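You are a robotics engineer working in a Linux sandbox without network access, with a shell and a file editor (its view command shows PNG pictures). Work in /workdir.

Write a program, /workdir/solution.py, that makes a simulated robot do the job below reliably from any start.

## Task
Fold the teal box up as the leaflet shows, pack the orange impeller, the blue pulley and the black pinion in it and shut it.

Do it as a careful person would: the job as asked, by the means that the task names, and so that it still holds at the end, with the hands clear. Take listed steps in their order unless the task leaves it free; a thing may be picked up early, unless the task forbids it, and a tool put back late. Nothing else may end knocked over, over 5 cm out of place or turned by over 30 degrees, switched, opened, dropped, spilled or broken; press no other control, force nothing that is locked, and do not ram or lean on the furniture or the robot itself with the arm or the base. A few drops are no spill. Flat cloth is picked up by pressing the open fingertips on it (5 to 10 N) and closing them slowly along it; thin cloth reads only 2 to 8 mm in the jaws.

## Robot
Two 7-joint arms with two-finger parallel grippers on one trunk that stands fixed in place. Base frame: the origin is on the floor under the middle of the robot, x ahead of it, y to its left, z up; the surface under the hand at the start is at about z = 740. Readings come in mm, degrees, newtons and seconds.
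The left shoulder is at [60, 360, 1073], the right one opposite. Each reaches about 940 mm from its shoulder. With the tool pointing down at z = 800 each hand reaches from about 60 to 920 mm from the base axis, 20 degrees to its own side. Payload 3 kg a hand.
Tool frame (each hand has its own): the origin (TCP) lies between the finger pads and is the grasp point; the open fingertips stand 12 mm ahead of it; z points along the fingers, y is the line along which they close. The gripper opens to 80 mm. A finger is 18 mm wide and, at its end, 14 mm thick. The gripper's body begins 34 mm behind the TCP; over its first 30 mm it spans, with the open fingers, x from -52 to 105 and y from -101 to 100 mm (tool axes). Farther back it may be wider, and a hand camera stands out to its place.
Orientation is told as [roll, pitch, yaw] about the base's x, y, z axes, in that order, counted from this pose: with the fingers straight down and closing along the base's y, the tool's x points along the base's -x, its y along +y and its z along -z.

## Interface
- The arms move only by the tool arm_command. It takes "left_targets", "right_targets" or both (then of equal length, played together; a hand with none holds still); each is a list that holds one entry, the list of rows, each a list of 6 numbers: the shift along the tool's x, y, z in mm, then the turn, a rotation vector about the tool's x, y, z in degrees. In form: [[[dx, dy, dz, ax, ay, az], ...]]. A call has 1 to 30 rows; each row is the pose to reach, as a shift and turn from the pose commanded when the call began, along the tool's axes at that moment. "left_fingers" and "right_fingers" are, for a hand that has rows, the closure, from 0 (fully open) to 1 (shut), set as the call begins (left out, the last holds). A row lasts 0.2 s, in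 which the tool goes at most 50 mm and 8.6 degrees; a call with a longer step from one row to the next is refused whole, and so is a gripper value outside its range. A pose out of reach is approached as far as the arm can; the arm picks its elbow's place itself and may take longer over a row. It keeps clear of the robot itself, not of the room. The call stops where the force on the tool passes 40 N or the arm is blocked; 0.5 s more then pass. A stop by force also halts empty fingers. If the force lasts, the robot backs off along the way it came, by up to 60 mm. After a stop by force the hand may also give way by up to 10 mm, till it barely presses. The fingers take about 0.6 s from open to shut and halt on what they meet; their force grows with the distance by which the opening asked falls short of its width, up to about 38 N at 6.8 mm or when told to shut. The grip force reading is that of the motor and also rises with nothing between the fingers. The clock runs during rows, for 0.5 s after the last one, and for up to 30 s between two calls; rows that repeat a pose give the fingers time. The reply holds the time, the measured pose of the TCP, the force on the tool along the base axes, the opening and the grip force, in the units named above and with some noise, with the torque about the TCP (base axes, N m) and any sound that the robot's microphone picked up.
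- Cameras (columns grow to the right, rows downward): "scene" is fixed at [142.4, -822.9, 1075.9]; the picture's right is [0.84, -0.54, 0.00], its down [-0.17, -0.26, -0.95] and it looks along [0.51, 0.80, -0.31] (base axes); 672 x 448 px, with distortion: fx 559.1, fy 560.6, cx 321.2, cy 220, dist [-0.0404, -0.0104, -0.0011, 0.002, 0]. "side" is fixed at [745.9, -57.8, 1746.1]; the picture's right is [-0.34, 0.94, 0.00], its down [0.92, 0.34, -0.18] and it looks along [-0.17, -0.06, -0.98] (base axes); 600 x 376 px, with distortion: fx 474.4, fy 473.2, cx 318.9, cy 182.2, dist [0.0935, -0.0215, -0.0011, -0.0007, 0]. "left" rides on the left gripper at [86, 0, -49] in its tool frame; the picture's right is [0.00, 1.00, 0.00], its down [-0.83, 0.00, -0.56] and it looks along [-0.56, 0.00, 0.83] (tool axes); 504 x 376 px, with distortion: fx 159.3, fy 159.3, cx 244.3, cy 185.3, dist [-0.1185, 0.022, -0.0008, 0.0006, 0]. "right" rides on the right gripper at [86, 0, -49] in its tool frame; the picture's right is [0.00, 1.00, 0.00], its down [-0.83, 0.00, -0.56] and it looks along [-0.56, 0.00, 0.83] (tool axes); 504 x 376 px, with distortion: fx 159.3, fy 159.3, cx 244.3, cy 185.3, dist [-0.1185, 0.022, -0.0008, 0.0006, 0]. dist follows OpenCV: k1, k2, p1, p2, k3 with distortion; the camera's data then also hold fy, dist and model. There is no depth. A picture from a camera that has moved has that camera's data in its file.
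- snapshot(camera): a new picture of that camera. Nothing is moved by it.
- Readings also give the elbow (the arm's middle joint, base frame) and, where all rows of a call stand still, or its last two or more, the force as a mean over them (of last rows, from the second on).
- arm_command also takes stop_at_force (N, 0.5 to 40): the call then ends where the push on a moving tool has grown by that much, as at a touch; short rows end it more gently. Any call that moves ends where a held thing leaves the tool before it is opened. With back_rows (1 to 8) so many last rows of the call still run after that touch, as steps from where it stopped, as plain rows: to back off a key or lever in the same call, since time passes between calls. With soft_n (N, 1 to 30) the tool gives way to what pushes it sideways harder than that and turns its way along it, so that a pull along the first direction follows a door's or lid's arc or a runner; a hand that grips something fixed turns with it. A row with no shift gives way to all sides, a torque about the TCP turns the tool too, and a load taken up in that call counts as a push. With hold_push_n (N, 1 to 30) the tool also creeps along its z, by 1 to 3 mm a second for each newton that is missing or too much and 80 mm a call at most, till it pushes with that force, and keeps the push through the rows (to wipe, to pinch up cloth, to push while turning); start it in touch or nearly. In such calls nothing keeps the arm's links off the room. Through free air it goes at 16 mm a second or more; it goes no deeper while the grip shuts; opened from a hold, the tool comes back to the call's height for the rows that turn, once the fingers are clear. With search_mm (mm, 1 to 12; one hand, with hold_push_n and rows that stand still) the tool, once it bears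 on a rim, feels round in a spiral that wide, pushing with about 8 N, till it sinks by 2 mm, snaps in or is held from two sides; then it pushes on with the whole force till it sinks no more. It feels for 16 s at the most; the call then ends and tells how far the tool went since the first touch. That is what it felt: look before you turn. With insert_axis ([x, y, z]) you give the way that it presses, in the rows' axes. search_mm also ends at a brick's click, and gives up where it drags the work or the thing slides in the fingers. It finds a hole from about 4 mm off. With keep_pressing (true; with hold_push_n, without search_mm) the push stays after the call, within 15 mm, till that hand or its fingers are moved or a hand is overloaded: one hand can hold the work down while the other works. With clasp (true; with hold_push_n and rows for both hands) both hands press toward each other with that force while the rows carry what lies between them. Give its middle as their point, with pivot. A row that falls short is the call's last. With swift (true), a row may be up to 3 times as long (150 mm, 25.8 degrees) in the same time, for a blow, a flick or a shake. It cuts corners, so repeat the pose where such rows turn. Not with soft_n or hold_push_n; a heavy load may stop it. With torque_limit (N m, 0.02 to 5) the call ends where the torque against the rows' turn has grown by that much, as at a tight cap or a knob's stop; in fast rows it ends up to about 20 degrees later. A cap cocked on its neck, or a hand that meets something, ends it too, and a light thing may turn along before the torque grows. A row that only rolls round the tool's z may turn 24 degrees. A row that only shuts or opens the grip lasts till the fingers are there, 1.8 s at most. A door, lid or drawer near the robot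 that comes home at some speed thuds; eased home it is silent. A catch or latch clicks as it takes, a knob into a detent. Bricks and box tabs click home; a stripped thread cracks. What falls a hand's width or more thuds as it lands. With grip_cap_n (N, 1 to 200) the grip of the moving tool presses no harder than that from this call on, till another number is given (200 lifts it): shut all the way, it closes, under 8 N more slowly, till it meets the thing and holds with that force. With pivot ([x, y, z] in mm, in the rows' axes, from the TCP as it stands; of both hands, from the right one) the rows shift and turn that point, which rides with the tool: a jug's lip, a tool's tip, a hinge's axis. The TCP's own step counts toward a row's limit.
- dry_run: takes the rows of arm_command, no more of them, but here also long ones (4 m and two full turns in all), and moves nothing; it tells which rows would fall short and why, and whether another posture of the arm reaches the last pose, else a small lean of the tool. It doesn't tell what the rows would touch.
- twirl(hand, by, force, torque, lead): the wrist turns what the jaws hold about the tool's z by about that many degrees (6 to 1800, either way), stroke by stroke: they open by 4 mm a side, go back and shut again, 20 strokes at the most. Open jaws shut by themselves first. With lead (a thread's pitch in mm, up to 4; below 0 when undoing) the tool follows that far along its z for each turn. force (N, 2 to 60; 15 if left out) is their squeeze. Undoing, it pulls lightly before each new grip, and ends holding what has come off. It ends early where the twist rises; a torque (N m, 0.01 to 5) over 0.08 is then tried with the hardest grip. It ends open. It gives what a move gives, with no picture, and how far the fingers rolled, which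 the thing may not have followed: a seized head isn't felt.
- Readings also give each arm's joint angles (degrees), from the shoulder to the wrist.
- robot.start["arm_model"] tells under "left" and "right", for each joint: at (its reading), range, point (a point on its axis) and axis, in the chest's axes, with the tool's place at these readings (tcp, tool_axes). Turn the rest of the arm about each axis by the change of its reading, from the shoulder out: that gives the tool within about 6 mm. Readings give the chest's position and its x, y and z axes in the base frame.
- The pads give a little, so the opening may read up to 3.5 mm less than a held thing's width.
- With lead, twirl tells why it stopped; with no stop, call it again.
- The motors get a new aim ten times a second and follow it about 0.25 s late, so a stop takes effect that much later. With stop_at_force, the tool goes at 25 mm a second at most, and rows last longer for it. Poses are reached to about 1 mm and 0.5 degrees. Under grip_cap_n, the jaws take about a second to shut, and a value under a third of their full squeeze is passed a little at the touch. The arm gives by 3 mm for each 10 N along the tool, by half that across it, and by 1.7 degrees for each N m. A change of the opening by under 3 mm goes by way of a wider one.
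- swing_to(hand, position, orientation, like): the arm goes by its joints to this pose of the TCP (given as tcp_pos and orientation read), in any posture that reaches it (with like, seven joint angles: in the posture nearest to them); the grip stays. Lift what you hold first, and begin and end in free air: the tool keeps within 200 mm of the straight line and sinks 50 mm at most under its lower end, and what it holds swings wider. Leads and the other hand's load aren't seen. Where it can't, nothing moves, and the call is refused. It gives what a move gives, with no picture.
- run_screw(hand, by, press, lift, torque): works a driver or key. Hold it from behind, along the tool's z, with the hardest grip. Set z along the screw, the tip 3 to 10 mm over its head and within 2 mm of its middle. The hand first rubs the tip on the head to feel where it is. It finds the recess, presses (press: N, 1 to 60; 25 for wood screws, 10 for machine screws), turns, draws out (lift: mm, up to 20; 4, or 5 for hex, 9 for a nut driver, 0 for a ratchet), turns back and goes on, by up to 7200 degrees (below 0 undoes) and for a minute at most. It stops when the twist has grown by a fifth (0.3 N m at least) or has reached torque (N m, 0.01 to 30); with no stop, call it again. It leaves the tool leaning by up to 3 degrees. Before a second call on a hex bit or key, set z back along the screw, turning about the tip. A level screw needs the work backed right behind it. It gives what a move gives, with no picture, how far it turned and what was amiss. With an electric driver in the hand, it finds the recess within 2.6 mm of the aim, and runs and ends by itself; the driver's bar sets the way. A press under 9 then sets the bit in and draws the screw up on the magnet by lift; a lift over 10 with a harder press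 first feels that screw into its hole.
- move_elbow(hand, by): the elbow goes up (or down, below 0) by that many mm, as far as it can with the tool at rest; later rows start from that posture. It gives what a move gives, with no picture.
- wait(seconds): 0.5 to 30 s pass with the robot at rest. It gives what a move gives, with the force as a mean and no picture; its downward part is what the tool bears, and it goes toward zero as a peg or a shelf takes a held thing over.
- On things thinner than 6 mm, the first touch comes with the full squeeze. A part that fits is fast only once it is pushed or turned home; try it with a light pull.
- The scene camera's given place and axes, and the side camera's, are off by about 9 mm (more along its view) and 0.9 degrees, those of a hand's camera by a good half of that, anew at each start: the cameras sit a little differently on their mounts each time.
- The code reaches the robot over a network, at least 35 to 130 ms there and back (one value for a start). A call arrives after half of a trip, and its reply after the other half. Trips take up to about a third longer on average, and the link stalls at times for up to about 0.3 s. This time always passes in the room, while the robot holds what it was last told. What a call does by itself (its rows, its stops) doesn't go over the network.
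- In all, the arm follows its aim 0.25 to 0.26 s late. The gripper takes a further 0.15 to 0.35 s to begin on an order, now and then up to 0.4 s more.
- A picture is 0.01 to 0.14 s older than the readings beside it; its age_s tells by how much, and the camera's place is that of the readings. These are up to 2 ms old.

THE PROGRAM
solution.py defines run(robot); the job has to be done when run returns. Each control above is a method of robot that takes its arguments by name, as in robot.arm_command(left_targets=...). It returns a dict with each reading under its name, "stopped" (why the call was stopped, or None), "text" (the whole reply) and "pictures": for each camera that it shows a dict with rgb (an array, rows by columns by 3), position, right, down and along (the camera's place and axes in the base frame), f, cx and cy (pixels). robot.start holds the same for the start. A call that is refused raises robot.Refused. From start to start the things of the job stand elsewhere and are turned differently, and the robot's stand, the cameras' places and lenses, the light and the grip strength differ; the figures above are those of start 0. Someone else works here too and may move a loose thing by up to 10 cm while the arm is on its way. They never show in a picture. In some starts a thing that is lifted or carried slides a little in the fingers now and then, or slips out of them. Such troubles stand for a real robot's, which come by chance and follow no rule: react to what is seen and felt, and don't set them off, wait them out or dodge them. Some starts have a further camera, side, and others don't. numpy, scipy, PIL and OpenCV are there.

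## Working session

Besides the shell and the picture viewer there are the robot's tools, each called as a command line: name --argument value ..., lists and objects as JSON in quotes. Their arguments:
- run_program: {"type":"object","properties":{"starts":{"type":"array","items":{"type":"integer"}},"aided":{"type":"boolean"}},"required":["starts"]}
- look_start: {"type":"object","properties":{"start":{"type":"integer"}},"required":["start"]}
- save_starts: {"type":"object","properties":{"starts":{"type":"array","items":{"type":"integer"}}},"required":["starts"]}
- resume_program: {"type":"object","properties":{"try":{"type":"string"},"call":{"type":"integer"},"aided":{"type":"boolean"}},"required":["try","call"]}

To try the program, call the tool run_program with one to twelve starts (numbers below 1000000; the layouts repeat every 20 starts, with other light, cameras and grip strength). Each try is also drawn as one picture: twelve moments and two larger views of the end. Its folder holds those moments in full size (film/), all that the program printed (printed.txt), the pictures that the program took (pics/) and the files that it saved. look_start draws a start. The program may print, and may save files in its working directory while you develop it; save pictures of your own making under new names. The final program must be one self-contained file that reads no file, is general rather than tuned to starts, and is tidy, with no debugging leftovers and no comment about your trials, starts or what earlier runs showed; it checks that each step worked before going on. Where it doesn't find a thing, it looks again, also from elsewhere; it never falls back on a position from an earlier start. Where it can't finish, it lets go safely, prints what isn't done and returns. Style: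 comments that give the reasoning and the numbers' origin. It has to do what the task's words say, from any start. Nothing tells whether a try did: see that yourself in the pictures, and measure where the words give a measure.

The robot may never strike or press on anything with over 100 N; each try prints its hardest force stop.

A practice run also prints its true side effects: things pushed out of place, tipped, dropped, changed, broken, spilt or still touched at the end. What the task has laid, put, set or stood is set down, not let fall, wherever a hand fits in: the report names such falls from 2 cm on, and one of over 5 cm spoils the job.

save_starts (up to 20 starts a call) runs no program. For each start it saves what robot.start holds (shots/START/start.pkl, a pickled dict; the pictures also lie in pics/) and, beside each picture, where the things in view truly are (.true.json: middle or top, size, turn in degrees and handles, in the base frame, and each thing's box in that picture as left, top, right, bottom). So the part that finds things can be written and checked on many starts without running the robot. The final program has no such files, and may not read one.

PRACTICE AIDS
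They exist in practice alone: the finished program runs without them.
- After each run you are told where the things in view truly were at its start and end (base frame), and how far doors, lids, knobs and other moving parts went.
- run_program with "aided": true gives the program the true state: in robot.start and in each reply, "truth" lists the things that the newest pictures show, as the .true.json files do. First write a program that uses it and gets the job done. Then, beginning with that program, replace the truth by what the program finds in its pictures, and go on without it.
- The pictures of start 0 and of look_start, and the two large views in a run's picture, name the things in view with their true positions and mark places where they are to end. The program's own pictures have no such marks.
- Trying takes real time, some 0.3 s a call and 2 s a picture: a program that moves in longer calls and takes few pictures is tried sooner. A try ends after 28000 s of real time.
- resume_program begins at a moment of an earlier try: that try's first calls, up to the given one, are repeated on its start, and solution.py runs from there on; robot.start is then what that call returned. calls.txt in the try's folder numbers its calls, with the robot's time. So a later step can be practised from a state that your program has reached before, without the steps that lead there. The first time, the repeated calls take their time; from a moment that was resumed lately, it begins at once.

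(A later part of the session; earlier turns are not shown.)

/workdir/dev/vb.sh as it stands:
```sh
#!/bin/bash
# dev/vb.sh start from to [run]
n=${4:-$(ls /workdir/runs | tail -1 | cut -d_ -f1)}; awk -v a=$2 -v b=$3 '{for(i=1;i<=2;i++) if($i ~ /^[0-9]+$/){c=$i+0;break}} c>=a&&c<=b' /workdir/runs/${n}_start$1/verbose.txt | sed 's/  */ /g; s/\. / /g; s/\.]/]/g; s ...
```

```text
truly, at the end (base frame, mm): teal box middle [528.0, -48.0, 741.0], turned 179.0 degrees; orange impeller middle [564.0, -65.0, 755.0], turned -10.0 degrees; teal box inside top [528.0, -50.0, 743.0], turned 179.0 degrees; blue pulley middle [527.0, -7.0, 756.0], turned 9.0 degrees; black pinion middle [492.0, -63.0, 756.0], turned -121.0 degrees; teal box lid middle [528.0, -53.0, 789.0], turned to 91.8 degrees (shut 90.0, open 0.0); teal box wall top middle [530.0, 35.0, 793.0], turned to 85.8 degrees (shut 90.0, open 0.0); teal box inner wall middle [530.0, 31.0, 768.0], turned to 93.4 degrees (shut 90.0, open 0.0); teal box lid flap middle [530.0, 28.0, 765.0], turned to 88.5 degrees (shut 90.0, open 0.0); teal box front wall middle [530.0, 39.0, 767.0], turned to 89.5 degrees (shut 90.0, open 0.0); teal box right lid wing middle [452.0, -49.0, 769.0], turned to 91.2 degrees (shut 90.0, open 0.0); teal box right front ear middle [477.0, 36.0, 767.0], turned to 89.6 degrees (shut 90.0, open 0.0); teal box left lid wing middle [606.0, -52.0, 769.0], turned to 87.9 degrees (shut 90.0, open 0.0); teal box left front ear middle [582.0, 34.0, 767.0], turned to 89.6 degrees (shut 90.0, open 0.0); teal box right side middle [447.0, -47.0, 767.0], turned to 89.5 degrees (shut 90.0, open 0.0); teal box left side middle [610.0, -50.0, 767.0], turned to 89.6 degrees (shut 90.0, open 0.0)
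truly, parts that move: teal box right side turns from 90 (shut) to 0 (open) degrees: -0 at the start, -0 to 149.1 on the way, 89.5 at the end; teal box right front ear turns from 90 (shut) to 0 (open) degrees: 0 at the start, -34.7 to 152.3 on the way, 89.6 at the end; teal box right back ear turns from 90 (shut) to 0 (open) degrees: -0 at the start, -34.6 to 172.1 on the way, 91.7 at the end; teal box inner wall turns from 90 (shut) to 0 (open) degrees: 0 at the start, 0 to 109.9 on the way, 93.4 at the end; teal box wall top turns from 90 (shut) to 0 (open) degrees: 0 at the start, 0 to 95.9 on the way, 85.8 at the end; teal box front wall turns from 90 (shut) to 0 (open) degrees: 0 at the start, -0.1 to 90.6 on the way, 89.5 at the end; teal box back wall turns from 90 (shut) to 0 (open) degrees: -0.1 at the start, -0.9 to 90.6 on the way, 90.5 at the end; teal box right lid wing turns from 90 (shut) to 0 (open) degrees: 0 at the start, 0 to 170.7 on the way, 91.2 at the end
ALL STEPS DONE

start 130: the program ran to its end; ended at 893 s after 564 calls; force stops 0; side effects: none; picture: runs/067_start130/film.png
truly, at the start (base frame, mm): teal box middle [590.0, -52.0, 741.0], turned -172.0 degrees; orange impeller middle [569.0, 101.0, 755.0], turned -179.0 degrees; teal box inside top [590.0, -54.0, 743.0], turned -172.0 degrees; blue pulley middle [584.0, 201.0, 753.0], turned 113.0 degrees; black pinion middle [769.0, 100.0, 753.0], turned -104.0 degrees; teal box inner wall middle [568.0, 116.0, 741.0], turned to 0.0 degrees (shut 90.0, open 0.0); teal box wall top middle [572.0, 88.0, 741.0], turned to 0.0 degrees (shut 90.0, open 0.0); teal box left front ear middle [681.0, 74.0, 741.0], turned to -0.0 degrees (shut 90.0, open 0.0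); teal box front wall middle [575.0, 59.0, 741.0], turned to -0.0 degrees (shut 90.0, open 0.0); teal box back wall middle [605.0, -163.0, 741.0], turned to -0.0 degrees (shut 90.0, open 0.0); box leaflet middle [837.0, -190.0, 873.0], turned -88.0 degrees; teal box lid middle [619.0, -269.0, 741.0], turned to 0.0 degrees (shut 90.0, open 0.0); teal box right back ear middle [499.0, -177.0, 741.0], turned to 0.0 degrees (shut 90.0, open 0.0); teal box left back ear middle [711.0, -149.0, 741.0], turned to 0.0 degrees (shut 90.0, open 0.0); teal box right lid wing middle [523.0, -285.0, 741.0], turned to 0.0 degrees (shut 90.0, open 0.0); teal box left lid wing middle [715.0, -260.0, 741.0], turned to 0.0 degrees (shut 90.0, open 0.0)
truly, at the end (base frame, mm): teal box middle [521.0, -49.0, 741.0], turned -179.0 degrees; orange impeller middle [559.0, -64.0, 755.0], turned -178.0 degrees; teal box inside top [521.0, -51.0, 743.0], turned -179.0 degrees; blue pulley middle [519.0, -9.0, 756.0], turned 23.0 degrees; black pinion middle [486.0, -65.0, 756.0], turned -104.0 degrees; teal box lid middle [521.0, -54.0, 789.0], turned to 91.7 degrees (shut 90.0, open 0.0); teal box wall top middle [520.0, 34.0, 793.0], turned to 81.9 degrees (shut 90.0, open 0.0); teal box inner wall middle [520.0, 30.0, 768.0], turned to 97.2 degrees (shut 90.0, open 0.0); teal box lid flap middle [520.0, 27.0, 765.0], turned to 88.6 degrees (shut 90.0, open 0.0); teal box front wall middle [520.0, 38.0, 767.0], turned to 89.5 degrees (shut 90.0, open 0.0); teal box right lid wing middle [445.0, -52.0, 769.0], turned to 91.7 degrees (shut 90.0, open 0.0); teal box right front ear middle [468.0, 33.0, 767.0], turned to 89.6 degrees (shut 90.0, open 0.0); teal box left front ear middle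 [573.0, 35.0, 767.0], turned to 89.6 degrees (shut 90.0, open 0.0); teal box left lid wing middle [599.0, -50.0, 769.0], turned to 87.9 degrees (shut 90.0, open 0.0); teal box right side middle [440.0, -50.0, 767.0], turned to 89.6 degrees (shut 90.0, open 0.0); teal box left side middle [603.0, -48.0, 767.0], turned to 89.6 degrees (shut 90.0, open 0.0)
truly, parts that move: teal box inner wall turns from 90 (shut) to 0 (open) degrees: 0 at the start, 0 to 108.6 on the way, 97.2 at the end; teal box wall top turns from 90 (shut) to 0 (open) degrees: 0 at the start, 0 to 96 on the way, 81.9 at the end; teal box left front ear turns from 90 (shut) to 0 (open) degrees: -0 at the start, -27.9 to 150.9 on the way, 89.6 at the end; teal box front wall turns from 90 (shut) to 0 (open) degrees: -0 at the start, -0 to 90.6 on the way, 89.5 at the end; teal box back wall turns from 90 (shut) to 0 (open) degrees: -0 at the start, -1.3 to 90.6 on the way, 90.6 at the end; teal box lid turns from 90 (shut) to 0 (open) degrees: 0 at the start, -2.1 to 91.7 on the way, 91.7 at the end; teal box right back ear turns from 90 (shut) to 0 (open) degrees: 0 at the start, -36.4 to 172.1 on the way, 93 at the end; teal box left back ear turns from 90 (shut) to 0 (open) degrees: 0 at the start, -27.9 to 172.1 on the way, 92.9 at the end
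ALL STEPS DONE

start 133: the program ran to its end; ended at 891 s after 552 calls; force stops 0; side effects: none; picture: runs/067_start133/film.png
truly, at the start (base frame, mm): teal box middle [513.0, -187.0, 741.0], turned 158.0 degrees; orange impeller middle [743.0, 111.0, 752.0], turned 117.0 degrees; teal box inside top [512.0, -189.0, 743.0], turned 158.0 degrees; blue pulley middle [637.0, 160.0, 753.0], turned -136.0 degrees; black pinion middle [570.0, 73.0, 753.0], turned 179.0 degrees; teal box left back ear middle [571.0, -330.0, 741.0], turned to 0.0 degrees (shut 90.0, open 0.0); teal box left side middle [612.0, -227.0, 741.0], turned to -0.0 degrees (shut 90.0, open 0.0); teal box back wall middle [471.0, -291.0, 741.0], turned to -0.0 degrees (shut 90.0, open 0.0); box leaflet middle [836.0, -215.0, 873.0], turned -101.0 degrees; teal box left lid wing middle [521.0, -430.0, 741.0], turned to 0.0 degrees (shut 90.0, open 0.0); teal box left front ear middle [654.0, -122.0, 741.0], turned to -0.0 degrees (shut 90.0, open 0.0); teal box lid middle [432.0, -391.0, 741.0], turned to 0.0 degrees (shut 90.0, open 0.0); teal box front wall middle [554.0, -83.0, 741.0], turned to -0.0 degrees (shut 90.0, open 0.0); teal box right back ear middle [372.0, -251.0, 741.0], turned to 0.0 degrees (shut 90.0, open 0.0); teal box right side middle [413.0, -147.0, 741.0], turned to -0.0 degrees (shut 90.0, open 0.0); teal box wall top middle [565.0, -56.0, 741.0], turned to -0.0 degrees (shut 90.0, open 0.0)
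truly, at the end (base frame, mm): teal box middle [519.0, -56.0, 741.0], turned 179.0 degrees; orange impeller middle [555.0, -72.0, 755.0], turned 116.0 degrees; teal box inside top [519.0, -58.0, 743.0], turned 179.0 degrees; blue pulley middle [608.0, 59.0, 753.0], turned -154.0 degrees; black pinion middle [483.0, -68.0, 756.0], turned 178.0 degrees; teal box lid flap middle [516.0, -349.0, 814.0], turned to 79.9 degrees (shut 90.0, open 0.0); teal box left front ear middle [573.0, 27.0, 768.0], turned to 89.6 degrees (shut 90.0, open 0.0); teal box wall top middle [520.0, 27.0, 793.0], turned to 81.0 degrees (shut 90.0, open 0.0); teal box front wall middle [520.0, 31.0, 767.0], turned to 89.5 degrees (shut 90.0, open 0.0); teal box inner wall middle [520.0, 23.0, 768.0], turned to 98.1 degrees (shut 90.0, open 0.0); teal box lid middle [517.0, -272.0, 774.0], turned to -1.4 degrees (shut 90.0, open 0.0); teal box right lid wing middle [441.0, -269.0, 794.0], turned to 92.3 degrees (shut 90.0, open 0.0); teal box left side middle [601.0, -57.0, 767.0], turned to 88.7 degrees (shut 90.0, open 0.0); teal box left lid wing middle [608.0, -273.0, 788.0], turned to 43.7 degrees (shut 90.0, open 0.0); teal box right front ear middle [467.0, 28.0, 768.0], turned to 89.6 degrees (shut 90.0, open 0.0); teal box back wall middle [518.0, -168.0, 748.0], turned to 15.0 degrees (shut 90.0, open 0.0)
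truly, parts that move: teal box left back ear turns from 90 (shut) to 0 (open) degrees: 0 at the start, -24.5 to 172.1 on the way, 92.6 at the end; teal box left side turns from 90 (shut) to 0 (open) degrees: -0 at the start, -0 to 145.7 on the way, 88.7 at the end; teal box back wall turns from 90 (shut) to 0 (open) degrees: -0 at the start, -0.3 to 15.4 on the way, 15 at the end; teal box left lid wing turns from 90 (shut) to 0 (open) degrees: 0 at the start, 0 to 86.5 on the way, 43.7 at the end; teal box left front ear turns from 90 (shut) to 0 (open) degrees: -0 at the start, -24.5 to 152.4 on the way, 89.6 at the end; teal box lid turns from 90 (shut) to 0 (open) degrees: 0 at the start, -1.4 to 6.7 on the way, -1.4 at the end; teal box front wall turns from 90 (shut) to 0 (open) degrees: -0 at the start, -0 to 90.7 on the way, 89.5 at the end; teal box right back ear turns from 90 (shut) to 0 (open) degrees: 0 at the start, -36.3 to 172.1 on the way, 91.2 at the end
Trying to pack the pulley: the pulley isn't in the hand
Trying to pack the pulley: the pulley isn't in the hand
Trying to pack the pulley: something is in the left hand's way
Trying to pack the pulley: something is in the left hand's way
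FAILED pack the pulley

start 134: the program ran to its end; ended at 853 s after 540 calls; force stops 0; side effects: none; picture: runs/067_start134/film.png
truly, at the start (base frame, mm): teal box middle [628.0, -177.0, 742.0], turned 165.0 degrees; orange impeller middle [483.0, 95.0, 752.0], turned -8.0 degrees; teal box inside top [627.0, -178.0, 743.0], turned 165.0 degrees; blue pulley middle [779.0, 44.0, 753.0], turned -33.0 degrees; black pinion middle [683.0, 104.0, 753.0], turned 117.0 degrees; teal box back wall middle [598.0, -285.0, 742.0], turned to -0.1 degrees (shut 90.0, open 0.0); teal box left back ear middle [701.0, -313.0, 742.0], turned to -0.0 degrees (shut 90.0, open 0.0); teal box lid middle [570.0, -388.0, 741.0], turned to 0.1 degrees (shut 90.0, open 0.0); teal box right back ear middle [495.0, -256.0, 742.0], turned to -0.0 degrees (shut 90.0, open 0.0); teal box left lid wing middle [662.0, -417.0, 741.0], turned to 0.0 degrees (shut 90.0, open 0.0); teal box left side middle [731.0, -205.0, 742.0], turned to -0.0 degrees (shut 90.0, open 0.0); teal box right lid wing middle [475.0, -366.0, 741.0], turned to 0.0 degrees (shut 90.0, open 0.0); teal box right side middle [524.0, -149.0, 742.0], turned to -0.0 degrees (shut 90.0, open 0.0); teal box lid flap middle [543.0, -487.0, 741.0], turned to -0.0 degrees (shut 90.0, open 0.0); teal box front wall middle [657.0, -69.0, 742.0], turned to 0.0 degrees (shut 90.0, open 0.0); teal box left front ear middle [761.0, -97.0, 742.0], turned to 0.0 degrees (shut 90.0, open 0.0)
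truly, at the end (base frame, mm): teal box middle [528.0, -51.0, 741.0], turned 177.0 degrees; orange impeller middle [564.0, -68.0, 755.0], turned 3.0 degrees; teal box inside top [527.0, -53.0, 743.0], turned 177.0 degrees; blue pulley middle [531.0, -9.0, 756.0], turned -120.0 degrees; black pinion middle [493.0, -66.0, 756.0], turned 83.0 degrees; teal box lid middle [527.0, -56.0, 789.0], turned to 91.8 degrees (shut 90.0, open 0.0); teal box wall top middle [532.0, 32.0, 793.0], turned to 82.2 degrees (shut 90.0, open 0.0); teal box inner wall middle [532.0, 28.0, 768.0], turned to 97.0 degrees (shut 90.0, open 0.0); teal box lid flap middle [532.0, 25.0, 765.0], turned to 88.5 degrees (shut 90.0, open 0.0); teal box front wall middle [532.0, 36.0, 767.0], turned to 89.5 degrees (shut 90.0, open 0.0); teal box right lid wing middle [451.0, -49.0, 769.0], turned to 92.0 degrees (shut 90.0, open 0.0); teal box left lid wing middle [605.0, -58.0, 769.0], turned to 87.9 degrees (shut 90.0, open 0.0); teal box right front ear middle [480.0, 35.0, 767.0], turned to 89.6 degrees (shut 90.0, open 0.0); teal box left front ear middle [585.0, 29.0, 767.0], turned to 89.6 degrees (shut 90.0, open 0.0); teal box right side middle [446.0, -46.0, 767.0], turned to 89.5 degrees (shut 90.0, open 0.0); teal box left side middle [609.0, -56.0, 767.0], turned to 89.6 degrees (shut 90.0, open 0.0)
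truly, parts that move: teal box back wall turns from 90 (shut) to 0 (open) degrees: -0.1 at the start, -1.3 to 90.6 on the way, 90.5 at the end; teal box left back ear turns from 90 (shut) to 0 (open) degrees: -0 at the start, -25.3 to 172.1 on the way, 93.4 at the end; teal box lid turns from 90 (shut) to 0 (open) degrees: 0.1 at the start, -2.1 to 91.8 on the way, 91.8 at the end; teal box right back ear turns from 90 (shut) to 0 (open) degrees: -0 at the start, -37.3 to 172.1 on the way, 91.3 at the end; teal box left lid wing turns from 90 (shut) to 0 (open) degrees: 0 at the start, 0 to 90.4 on the way, 87.9 at the end; teal box left side turns from 90 (shut) to 0 (open) degrees: -0 at the start, -0 to 146.1 on the way, 89.6 at the end; teal box right lid wing turns from 90 (shut) to 0 (open) degrees: 0 at the start, 0 to 172 on the way, 92 at the end; teal box right side turns from 90 (shut) to 0 (open) degrees: -0 at the start, -0 to 149.8 on the way, 89.5 at the end
ALL STEPS DONE

start 135: the program ran to its end; ended at 953 s after 596 calls; force stops 1, the hardest at 40 N; side effects: none; picture: runs/067_start135/film.png
truly, at the start (base frame, mm): teal box middle [534.0, -124.0, 742.0], turned 174.0 degrees; orange impeller middle [431.0, 88.0, 752.0], turned -19.0 degrees; teal box inside top [534.0, -126.0, 743.0], turned 174.0 degrees; blue pulley middle [701.0, 48.0, 753.0], turned 83.0 degrees; black pinion middle [683.0, -52.0, 755.0], turned 173.0 degrees; teal box back wall middle [523.0, -236.0, 742.0], turned to -0.0 degrees (shut 90.0, open 0.0); teal box left back ear middle [629.0, -246.0, 742.0], turned to 0.0 degrees (shut 90.0, open 0.0); teal box lid middle [512.0, -342.0, 742.0], turned to 0.0 degrees (shut 90.0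, open 0.0); teal box left lid wing middle [608.0, -356.0, 742.0], turned to -0.0 degrees (shut 90.0, open 0.0); box leaflet middle [809.0, -328.0, 873.0], turned -99.0 degrees; teal box left side middle [641.0, -135.0, 741.0], turned to -0.0 degrees (shut 90.0, open 0.0); teal box right back ear middle [416.0, -225.0, 742.0], turned to 0.0 degrees (shut 90.0, open 0.0); teal box right lid wing middle [415.0, -336.0, 741.0], turned to 0.0 degrees (shut 90.0, open 0.0); teal box lid flap middle [501.0, -444.0, 741.0], turned to 0.0 degrees (shut 90.0, open 0.0); teal box inner wall middle [551.0, 44.0, 742.0], turned to -0.0 degrees (shut 90.0, open 0.0); teal box right side middle [427.0, -113.0, 742.0], turned to 0.0 degrees (shut 90.0, open 0.0)
truly, at the end (base frame, mm): teal box middle [526.0, -48.0, 741.0], turned -179.0 degrees; orange impeller middle [563.0, -63.0, 755.0], turned 72.0 degrees; teal box inside top [526.0, -50.0, 743.0], turned -179.0 degrees; blue pulley middle [525.0, -8.0, 756.0], turned -6.0 degrees; black pinion middle [491.0, -62.0, 756.0], turned 173.0 degrees; teal box lid middle [526.0, -53.0, 789.0], turned to 91.8 degrees (shut 90.0, open 0.0); teal box wall top middle [524.0, 35.0, 793.0], turned to 81.5 degrees (shut 90.0, open 0.0); teal box inner wall middle [524.0, 31.0, 768.0], turned to 97.6 degrees (shut 90.0, open 0.0); teal box lid flap middle [524.0, 28.0, 765.0], turned to 88.6 degrees (shut 90.0, open 0.0); teal box front wall middle [524.0, 38.0, 767.0], turned to 89.5 degrees (shut 90.0, open 0.0); teal box right lid wing middle [449.0, -52.0, 769.0], turned to 92.3 degrees (shut 90.0, open 0.0); teal box left lid wing middle [603.0, -49.0, 769.0], turned to 87.9 degrees (shut 90.0, open 0.0); teal box right front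 ear middle [472.0, 34.0, 767.0], turned to 89.6 degrees (shut 90.0, open 0.0); teal box left front ear middle [577.0, 36.0, 767.0], turned to 89.6 degrees (shut 90.0, open 0.0); teal box right side middle [444.0, -50.0, 767.0], turned to 89.6 degrees (shut 90.0, open 0.0); teal box left side middle [607.0, -47.0, 767.0], turned to 89.5 degrees (shut 90.0, open 0.0)
truly, parts that move: teal box back wall turns from 90 (shut) to 0 (open) degrees: -0 at the start, -0.4 to 90.6 on the way, 90.6 at the end; teal box left back ear turns from 90 (shut) to 0 (open) degrees: 0 at the start, -27.4 to 172.1 on the way, 92.6 at the end; teal box lid turns from 90 (shut) to 0 (open) degrees: 0 at the start, -3.7 to 91.8 on the way, 91.8 at the end; teal box left lid wing turns from 90 (shut) to 0 (open) degrees: -0 at the start, -0 to 91.2 on the way, 87.9 at the end; teal box left side turns from 90 (shut) to 0 (open) degrees: -0 at the start, -0 to 146.7 on the way, 89.5 at the end; teal box right back ear turns from 90 (shut) to 0 (open) degrees: 0 at the start, -38.3 to 172.1 on the way, 92.9 at the end; teal box right lid wing turns from 90 (shut) to 0 (open) degrees: 0 at the start, 0 to 172 on the way, 92.3 at the end; teal box lid flap turns from 90 (shut) to 0 (open) degrees: 0 at the start, 0 to 153.2 on the way, 88.6 at the end
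Trying to raise the lid: stopped in row 1 (left hand): the force on the tool passed its limit at 40 N (the readings are from after the stop); the commanded pose is now the measured one
ALL STEPS DONE

start 138: the program ran to its end; ended at 977 s after 603 calls; force stops 0; side effects: none; picture: runs/067_start138/film.png
truly, at the start (base frame, mm): teal box middle [487.0, -48.0, 741.0], turned -178.0 degrees; orange impeller middle [395.0, 95.0, 755.0], turned -159.0 degrees; teal box inside top [487.0, -50.0, 743.0], turned -178.0 degrees; blue pulley middle [584.0, 207.0, 753.0], turned 32.0 degrees; black pinion middle [660.0, 122.0, 753.0], turned -47.0 degrees; teal box lid middle [496.0, -267.0, 741.0], turned to 0.0 degrees (shut 90.0, open 0.0); teal box back wall middle [491.0, -160.0, 741.0], turned to -0.0 degrees (shut 90.0, open 0.0); teal box left lid wing middle [592.0, -267.0, 741.0], turned to 0.0 degrees (shut 90.0, open 0.0); teal box left back ear middle [598.0, -155.0, 741.0], turned to 0.0 degrees (shut 90.0, open 0.0); teal box right lid wing middle [399.0, -275.0, 741.0], turned to 0.0 degrees (shut 90.0, open 0.0); teal box right back ear middle [384.0, -164.0, 741.0], turned to 0.0 degrees (shut 90.0, open 0.0); teal box lid flap middle [500.0, -370.0, 741.0], turned to 0.0 degrees (shut 90.0, open 0.0); teal box left side middle [594.0, -44.0, 741.0], turned to -0.0 degrees (shut 90.0, open 0.0); teal box inner wall middle [480.0, 121.0, 741.0], turned to 0.0 degrees (shut 90.0, open 0.0); teal box right side middle [379.0, -53.0, 741.0], turned to 0.0 degrees (shut 90.0, open 0.0); box leaflet middle [806.0, -250.0, 873.0], turned -87.0 degrees
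truly, at the end (base frame, mm): teal box middle [516.0, -49.0, 741.0], turned -177.0 degrees; orange impeller middle [554.0, -60.0, 755.0], turned -162.0 degrees; teal box inside top [516.0, -51.0, 743.0], turned -177.0 degrees; blue pulley middle [509.0, -7.0, 756.0], turned -56.0 degrees; black pinion middle [481.0, -66.0, 756.0], turned 0.0 degrees; teal box lid middle [516.0, -54.0, 789.0], turned to 91.8 degrees (shut 90.0, open 0.0); teal box wall top middle [513.0, 34.0, 792.0], turned to 94.3 degrees (shut 90.0, open 0.0); teal box inner wall middle [513.0, 31.0, 767.0], turned to 84.9 degrees (shut 90.0, open 0.0); teal box lid flap middle [513.0, 27.0, 765.0], turned to 88.5 degrees (shut 90.0, open 0.0); teal box front wall middle [512.0, 38.0, 767.0], turned to 89.5 degrees (shut 90.0, open 0.0); teal box right lid wing middle [440.0, -54.0, 769.0], turned to 92.4 degrees (shut 90.0, open 0.0); teal box left lid wing middle [594.0, -48.0, 769.0], turned to 87.9 degrees (shut 90.0, open 0.0); teal box left front ear middle [565.0, 37.0, 767.0], turned to 89.6 degrees (shut 90.0, open 0.0); teal box right front ear middle [460.0, 32.0, 767.0], turned to 89.6 degrees (shut 90.0, open 0.0); teal box left side middle [598.0, -45.0, 767.0], turned to 89.7 degrees (shut 90.0, open 0.0); teal box right side middle [435.0, -53.0, 767.0], turned to 89.7 degrees (shut 90.0, open 0.0)
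truly, parts that move: teal box lid turns from 90 (shut) to 0 (open) degrees: 0 at the start, -1.1 to 91.8 on the way, 91.8 at the end; teal box back wall turns from 90 (shut) to 0 (open) degrees: -0 at the start, -0.2 to 90.5 on the way, 90.5 at the end; teal box left lid wing turns from 90 (shut) to 0 (open) degrees: 0 at the start, 0 to 91.1 on the way, 87.9 at the end; teal box left back ear turns from 90 (shut) to 0 (open) degrees: 0 at the start, -25.5 to 172.1 on the way, 90.8 at the end; teal box right lid wing turns from 90 (shut) to 0 (open) degrees: 0 at the start, 0 to 172 on the way, 92.4 at the end; teal box right back ear turns from 90 (shut) to 0 (open) degrees: 0 at the start, -44.3 to 172.1 on the way, 92.2 at the end; teal box lid flap turns from 90 (shut) to 0 (open) degrees: 0 at the start, 0 to 152.4 on the way, 88.5 at the end; teal box left side turns from 90 (shut) to 0 (open) degrees: -0 at the start, -0 to 146.1 on the way, 89.7 at the end
Trying to fold the far front ear: something is in the right hand's way
Trying to fold the near wing: the near wing doesn't stand
ALL STEPS DONE

start 139: the program ran to its end; ended at 1000 s after 636 calls; force stops 0; side effects: none; picture: runs/067_start139/film.png
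truly, at the start (base frame, mm): teal box middle [472.0, -176.0, 741.0], turned -159.0 degrees; orange impeller middle [572.0, 61.0, 752.0], turned -111.0 degrees; teal box inside top [473.0, -177.0, 743.0], turned -159.0 degrees; blue pulley middle [649.0, -33.0, 753.0], turned -164.0 degrees; black pinion middle [453.0, 148.0, 753.0], turned 142.0 degrees; teal box back wall middle [512.0, -281.0, 741.0], turned to -0.0 degrees (shut 90.0, open 0.0); teal box lid middle [551.0, -381.0, 741.0], turned to 0.0 degrees (shut 90.0, open 0.0); teal box left back ear middle [612.0, -242.0, 741.0], turned to 0.0 degrees (shut 90.0, open 0.0); teal box left lid wing middle [642.0, -349.0, 741.0], turned to 0.0 degrees (shut 90.0, open 0.0); teal box right back ear middle [412.0, -318.0, 741.0], turned to 0.0 degrees (shut 90.0, open 0.0); teal box right lid wing middle [461.0, -418.0, 741.0], turned to 0.0 degrees (shut 90.0, open 0.0); teal box lid flap middle [587.0, -476.0, 741.0], turned to 0.0 degrees (shut 90.0, open 0.0); teal box left side middle [572.0, -138.0, 741.0], turned to -0.0 degrees (shut 90.0, open 0.0); teal box right side middle [372.0, -214.0, 741.0], turned to 0.0 degrees (shut 90.0, open 0.0); box leaflet middle [809.0, -158.0, 873.0], turned -85.0 degrees; teal box front wall middle [432.0, -71.0, 741.0], turned to -0.0 degrees (shut 90.0, open 0.0)
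truly, at the end (base frame, mm): teal box middle [519.0, -30.0, 741.0], turned -174.0 degrees; orange impeller middle [555.0, -42.0, 755.0], turned -90.0 degrees; teal box inside top [519.0, -32.0, 743.0], turned -174.0 degrees; blue pulley middle [512.0, 11.0, 756.0], turned 128.0 degrees; black pinion middle [484.0, -49.0, 756.0], turned -122.0 degrees; teal box lid middle [520.0, -36.0, 789.0], turned to 94.0 degrees (shut 90.0, open 0.0); teal box wall top middle [510.0, 53.0, 793.0], turned to 89.6 degrees (shut 90.0, open 0.0); teal box inner wall middle [510.0, 49.0, 767.0], turned to 89.6 degrees (shut 90.0, open 0.0); teal box lid flap middle [511.0, 45.0, 765.0], turned to 85.8 degrees (shut 90.0, open 0.0); teal box front wall middle [509.0, 56.0, 767.0], turned to 89.4 degrees (shut 90.0, open 0.0); teal box right front ear middle [458.0, 47.0, 767.0], turned to 89.6 degrees (shut 90.0, open 0.0); teal box left front ear middle [562.0, 59.0, 767.0], turned to 89.6 degrees (shut 90.0, open 0.0); teal box right lid wing middle [444.0, -43.0, 769.0], turned to 91.4 degrees (shut 90.0, open 0.0); teal box left lid wing middle [597.0, -25.0, 769.0], turned to 87.9 degrees (shut 90.0, open 0.0); teal box right side middle [438.0, -39.0, 767.0], turned to 89.6 degrees (shut 90.0, open 0.0); teal box left side middle [600.0, -21.0, 767.0], turned to 89.6 degrees (shut 90.0, open 0.0)
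truly, parts that move: teal box back wall turns from 90 (shut) to 0 (open) degrees: -0 at the start, -0.3 to 90.6 on the way, 88.3 at the end; teal box lid turns from 90 (shut) to 0 (open) degrees: 0 at the start, -1 to 94.2 on the way, 94 at the end; teal box left back ear turns from 90 (shut) to 0 (open) degrees: 0 at the start, -27.9 to 172 on the way, 89.7 at the end; teal box left lid wing turns from 90 (shut) to 0 (open) degrees: 0 at the start, 0 to 90.2 on the way, 87.9 at the end; teal box right back ear turns from 90 (shut) to 0 (open) degrees: 0 at the start, -33.3 to 172.1 on the way, 89.6 at the end; teal box right lid wing turns from 90 (shut) to 0 (open) degrees: 0 at the start, 0 to 172 on the way, 91.4 at the end; teal box lid flap turns from 90 (shut) to 0 (open) degrees: 0 at the start, 0 to 150.6 on the way, 85.8 at the end; teal box left side turns from 90 (shut) to 0 (open) degrees: -0 at the start, -0 to 146.9 on the way, 89.6 at the end
Trying to pack the pinion: the pinion isn't in the hand
Trying to shut the lid: the lid doesn't stay shut
ALL STEPS DONE
```

```bash
cd /workdir; cp solution.py dev/sol_067.py; bash dev/vb.sh 133 505 552 067 | cut -c1-130
```

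```text
 505 l 12 [-4.6 -201.1 169.2] F [0 0 0] g 20.5 
 look 507 519,-53,181 mv0 err 0,-1,-0 n 322 fw~90 wt~78 iw~99 bw~16 lid~-2 flap~71 ns~111 nw~92 nfe~101 nbe~93 fs~88 fw~45 ffe~87 
 508 l 1 [-2.1 -199.4 170.1] F [0 0 1] g 20.5 
 look 510 519,-53,181 mv0 err 0,-1,-0 n 323 | 
 511 l 14 [-122.9 -210.1 90.2] F [0 1 0] g 59.4 
 513 l 6 [-167.9 -168.9 90.1] F [0 0 0] g 59.4 
 515 l 1 [-168.2 -167.6 90.4] F [0 1 -1] g 59.4 
 516 l 14 S [-167.6 -167.9 25.8] F [0 1 0] g 59.4 
 517 l 9 G [-167.7 -168.1 25.7] F [1 0 0] g 44.4 
 518 l 2 [-169.1 -168.1 36.6] F [0 1 0] g 44.4 
 STOP 519 stopped in row 14 (left hand): the held thing left the tool; the commanded pose is now the measured one
 519 l 18 [-65.4 -87.8 91.6] F [0 0 0] g 21.7 touch 
!! [519] Trying to pack the pulley: the pulley isn't in the hand
 520 l 6 G [-65.5 -88.3 91.2] F [0 0 0] g 42.0 
 521 l 3 [-65.9 -88.7 151.7] F [0 0 0] g 42.0 
 522 r 6 G [3.2 259.8 169.9] F [0 0 0] g 69.7 
 523 l 4 [-2.1 -200.6 172 ] F [0 0 0] g 42.0 
 look 525 519,-53,181 mv0 err 0,-1,-0 n 316 fw~89 wt~78 iw~99 bw~16 lid~-2 flap~90 ns~88 nw~92 nfe~100 nbe~93 fs~87 fw~46 ffe~86 f
 526 l 1 [-2.4 -199.3 169.5] F [0 0 0] g 42.0 
 look 528 519,-53,181 mv0 err 0,-1,-0 n 311 | 
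 529 l 14 [-67 -88.1 88.2] F [0 0 0] g 60.2 
 531 l 4 [-94.3 -110.4 89.6] F [0 1 0] g 60.2 
 533 l 1 [-93.1 -109.8 90 ] F [0 0 -2] g 60.2 
 534 l 13 S [-93.8 -109.4 64.7] F [0 0 2] g 60.2 touch 
!! [534] Trying to pack the pulley: something is in the left hand's way
 535 l 6 G [-93.8 -109.6 64.7] F [0 0 0] g 79.9 
 536 l 3 [-95.2 -109.8 127.1] F [0 0 0] g 79.9 
 537 r 6 G [3.7 259.3 170 ] F [-1 0 -1] g 79.9 
 538 l 1 [-94.1 -110.1 140.6] F [0 -1 -1] g 79.9 
 539 l 12 [-1.2 -199.8 167.5] F [0 -1 1] g 79.9 
 look 541 520,-53,181 mv0 err -0,-0,1 n 364 fw~89 wt~77 iw~99 bw~16 lid~-2 flap~94 ns~87 nw~92 nfe~98 nbe~93 fs~88 fw~46 ffe~80 fb
 542 l 1 [-2.3 -200 170 ] F [0 0 -1] g 79.9 
 look 544 520,-53,181 mv0 err -0,-0,1 n 367 | 
 546 l 14 [-91.6 -110.4 89.7] F [-1 0 0] g 59.9 
 548 l 1 [-92.2 -111.7 91.2] F [0 0 0] g 59.9 
 549 l 13 S [-91.8 -110.4 64.3] F [1 0 2] g 59.9 touch 
!! [549] Trying to pack the pulley: something is in the left hand's way
 550 l 6 G [-91.9 -110.6 64.6] F [0 0 2] g 79.8 
 551 l 3 [-92.7 -112.5 123.2] F [1 1 0] g 79.8 
 552 r 6 G [2.6 260 170.3] F [0 0 0] g 79.9 
end 552 890.5
```

```bash
cd /workdir; ls; wc -l src/*.py solution.py; cat dev/build.sh; cat dev/b.sh
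```

```text
dev
log.txt
pics
runs
shots
solution.py
src
start0
verbose.txt
   153 src/a_geo.py
   262 src/b_see.py
   201 src/c_arm.py
   195 src/d_work.py
   554 src/e_job.py
  1443 solution.py
  2808 total
#!/bin/bash
cd /workdir; cat src/a_geo.py src/b_see.py src/c_arm.py src/d_work.py src/e_job.py "$@" > solution.py
#!/bin/bash
# dev/b.sh VERB LAST TRIES [RESUME pkl]
cd /workdir; bash dev/build.sh dev/hooks.py; sed -i "s/for retry in range(4):/for retry in range(${3:-4}):/" solution.py
echo "VERB=${1:-0}; LAST=${2:-99}; RESUME='${4:+/workdir/runs/$4}'" >> solution.py; python -c "import solution"
```

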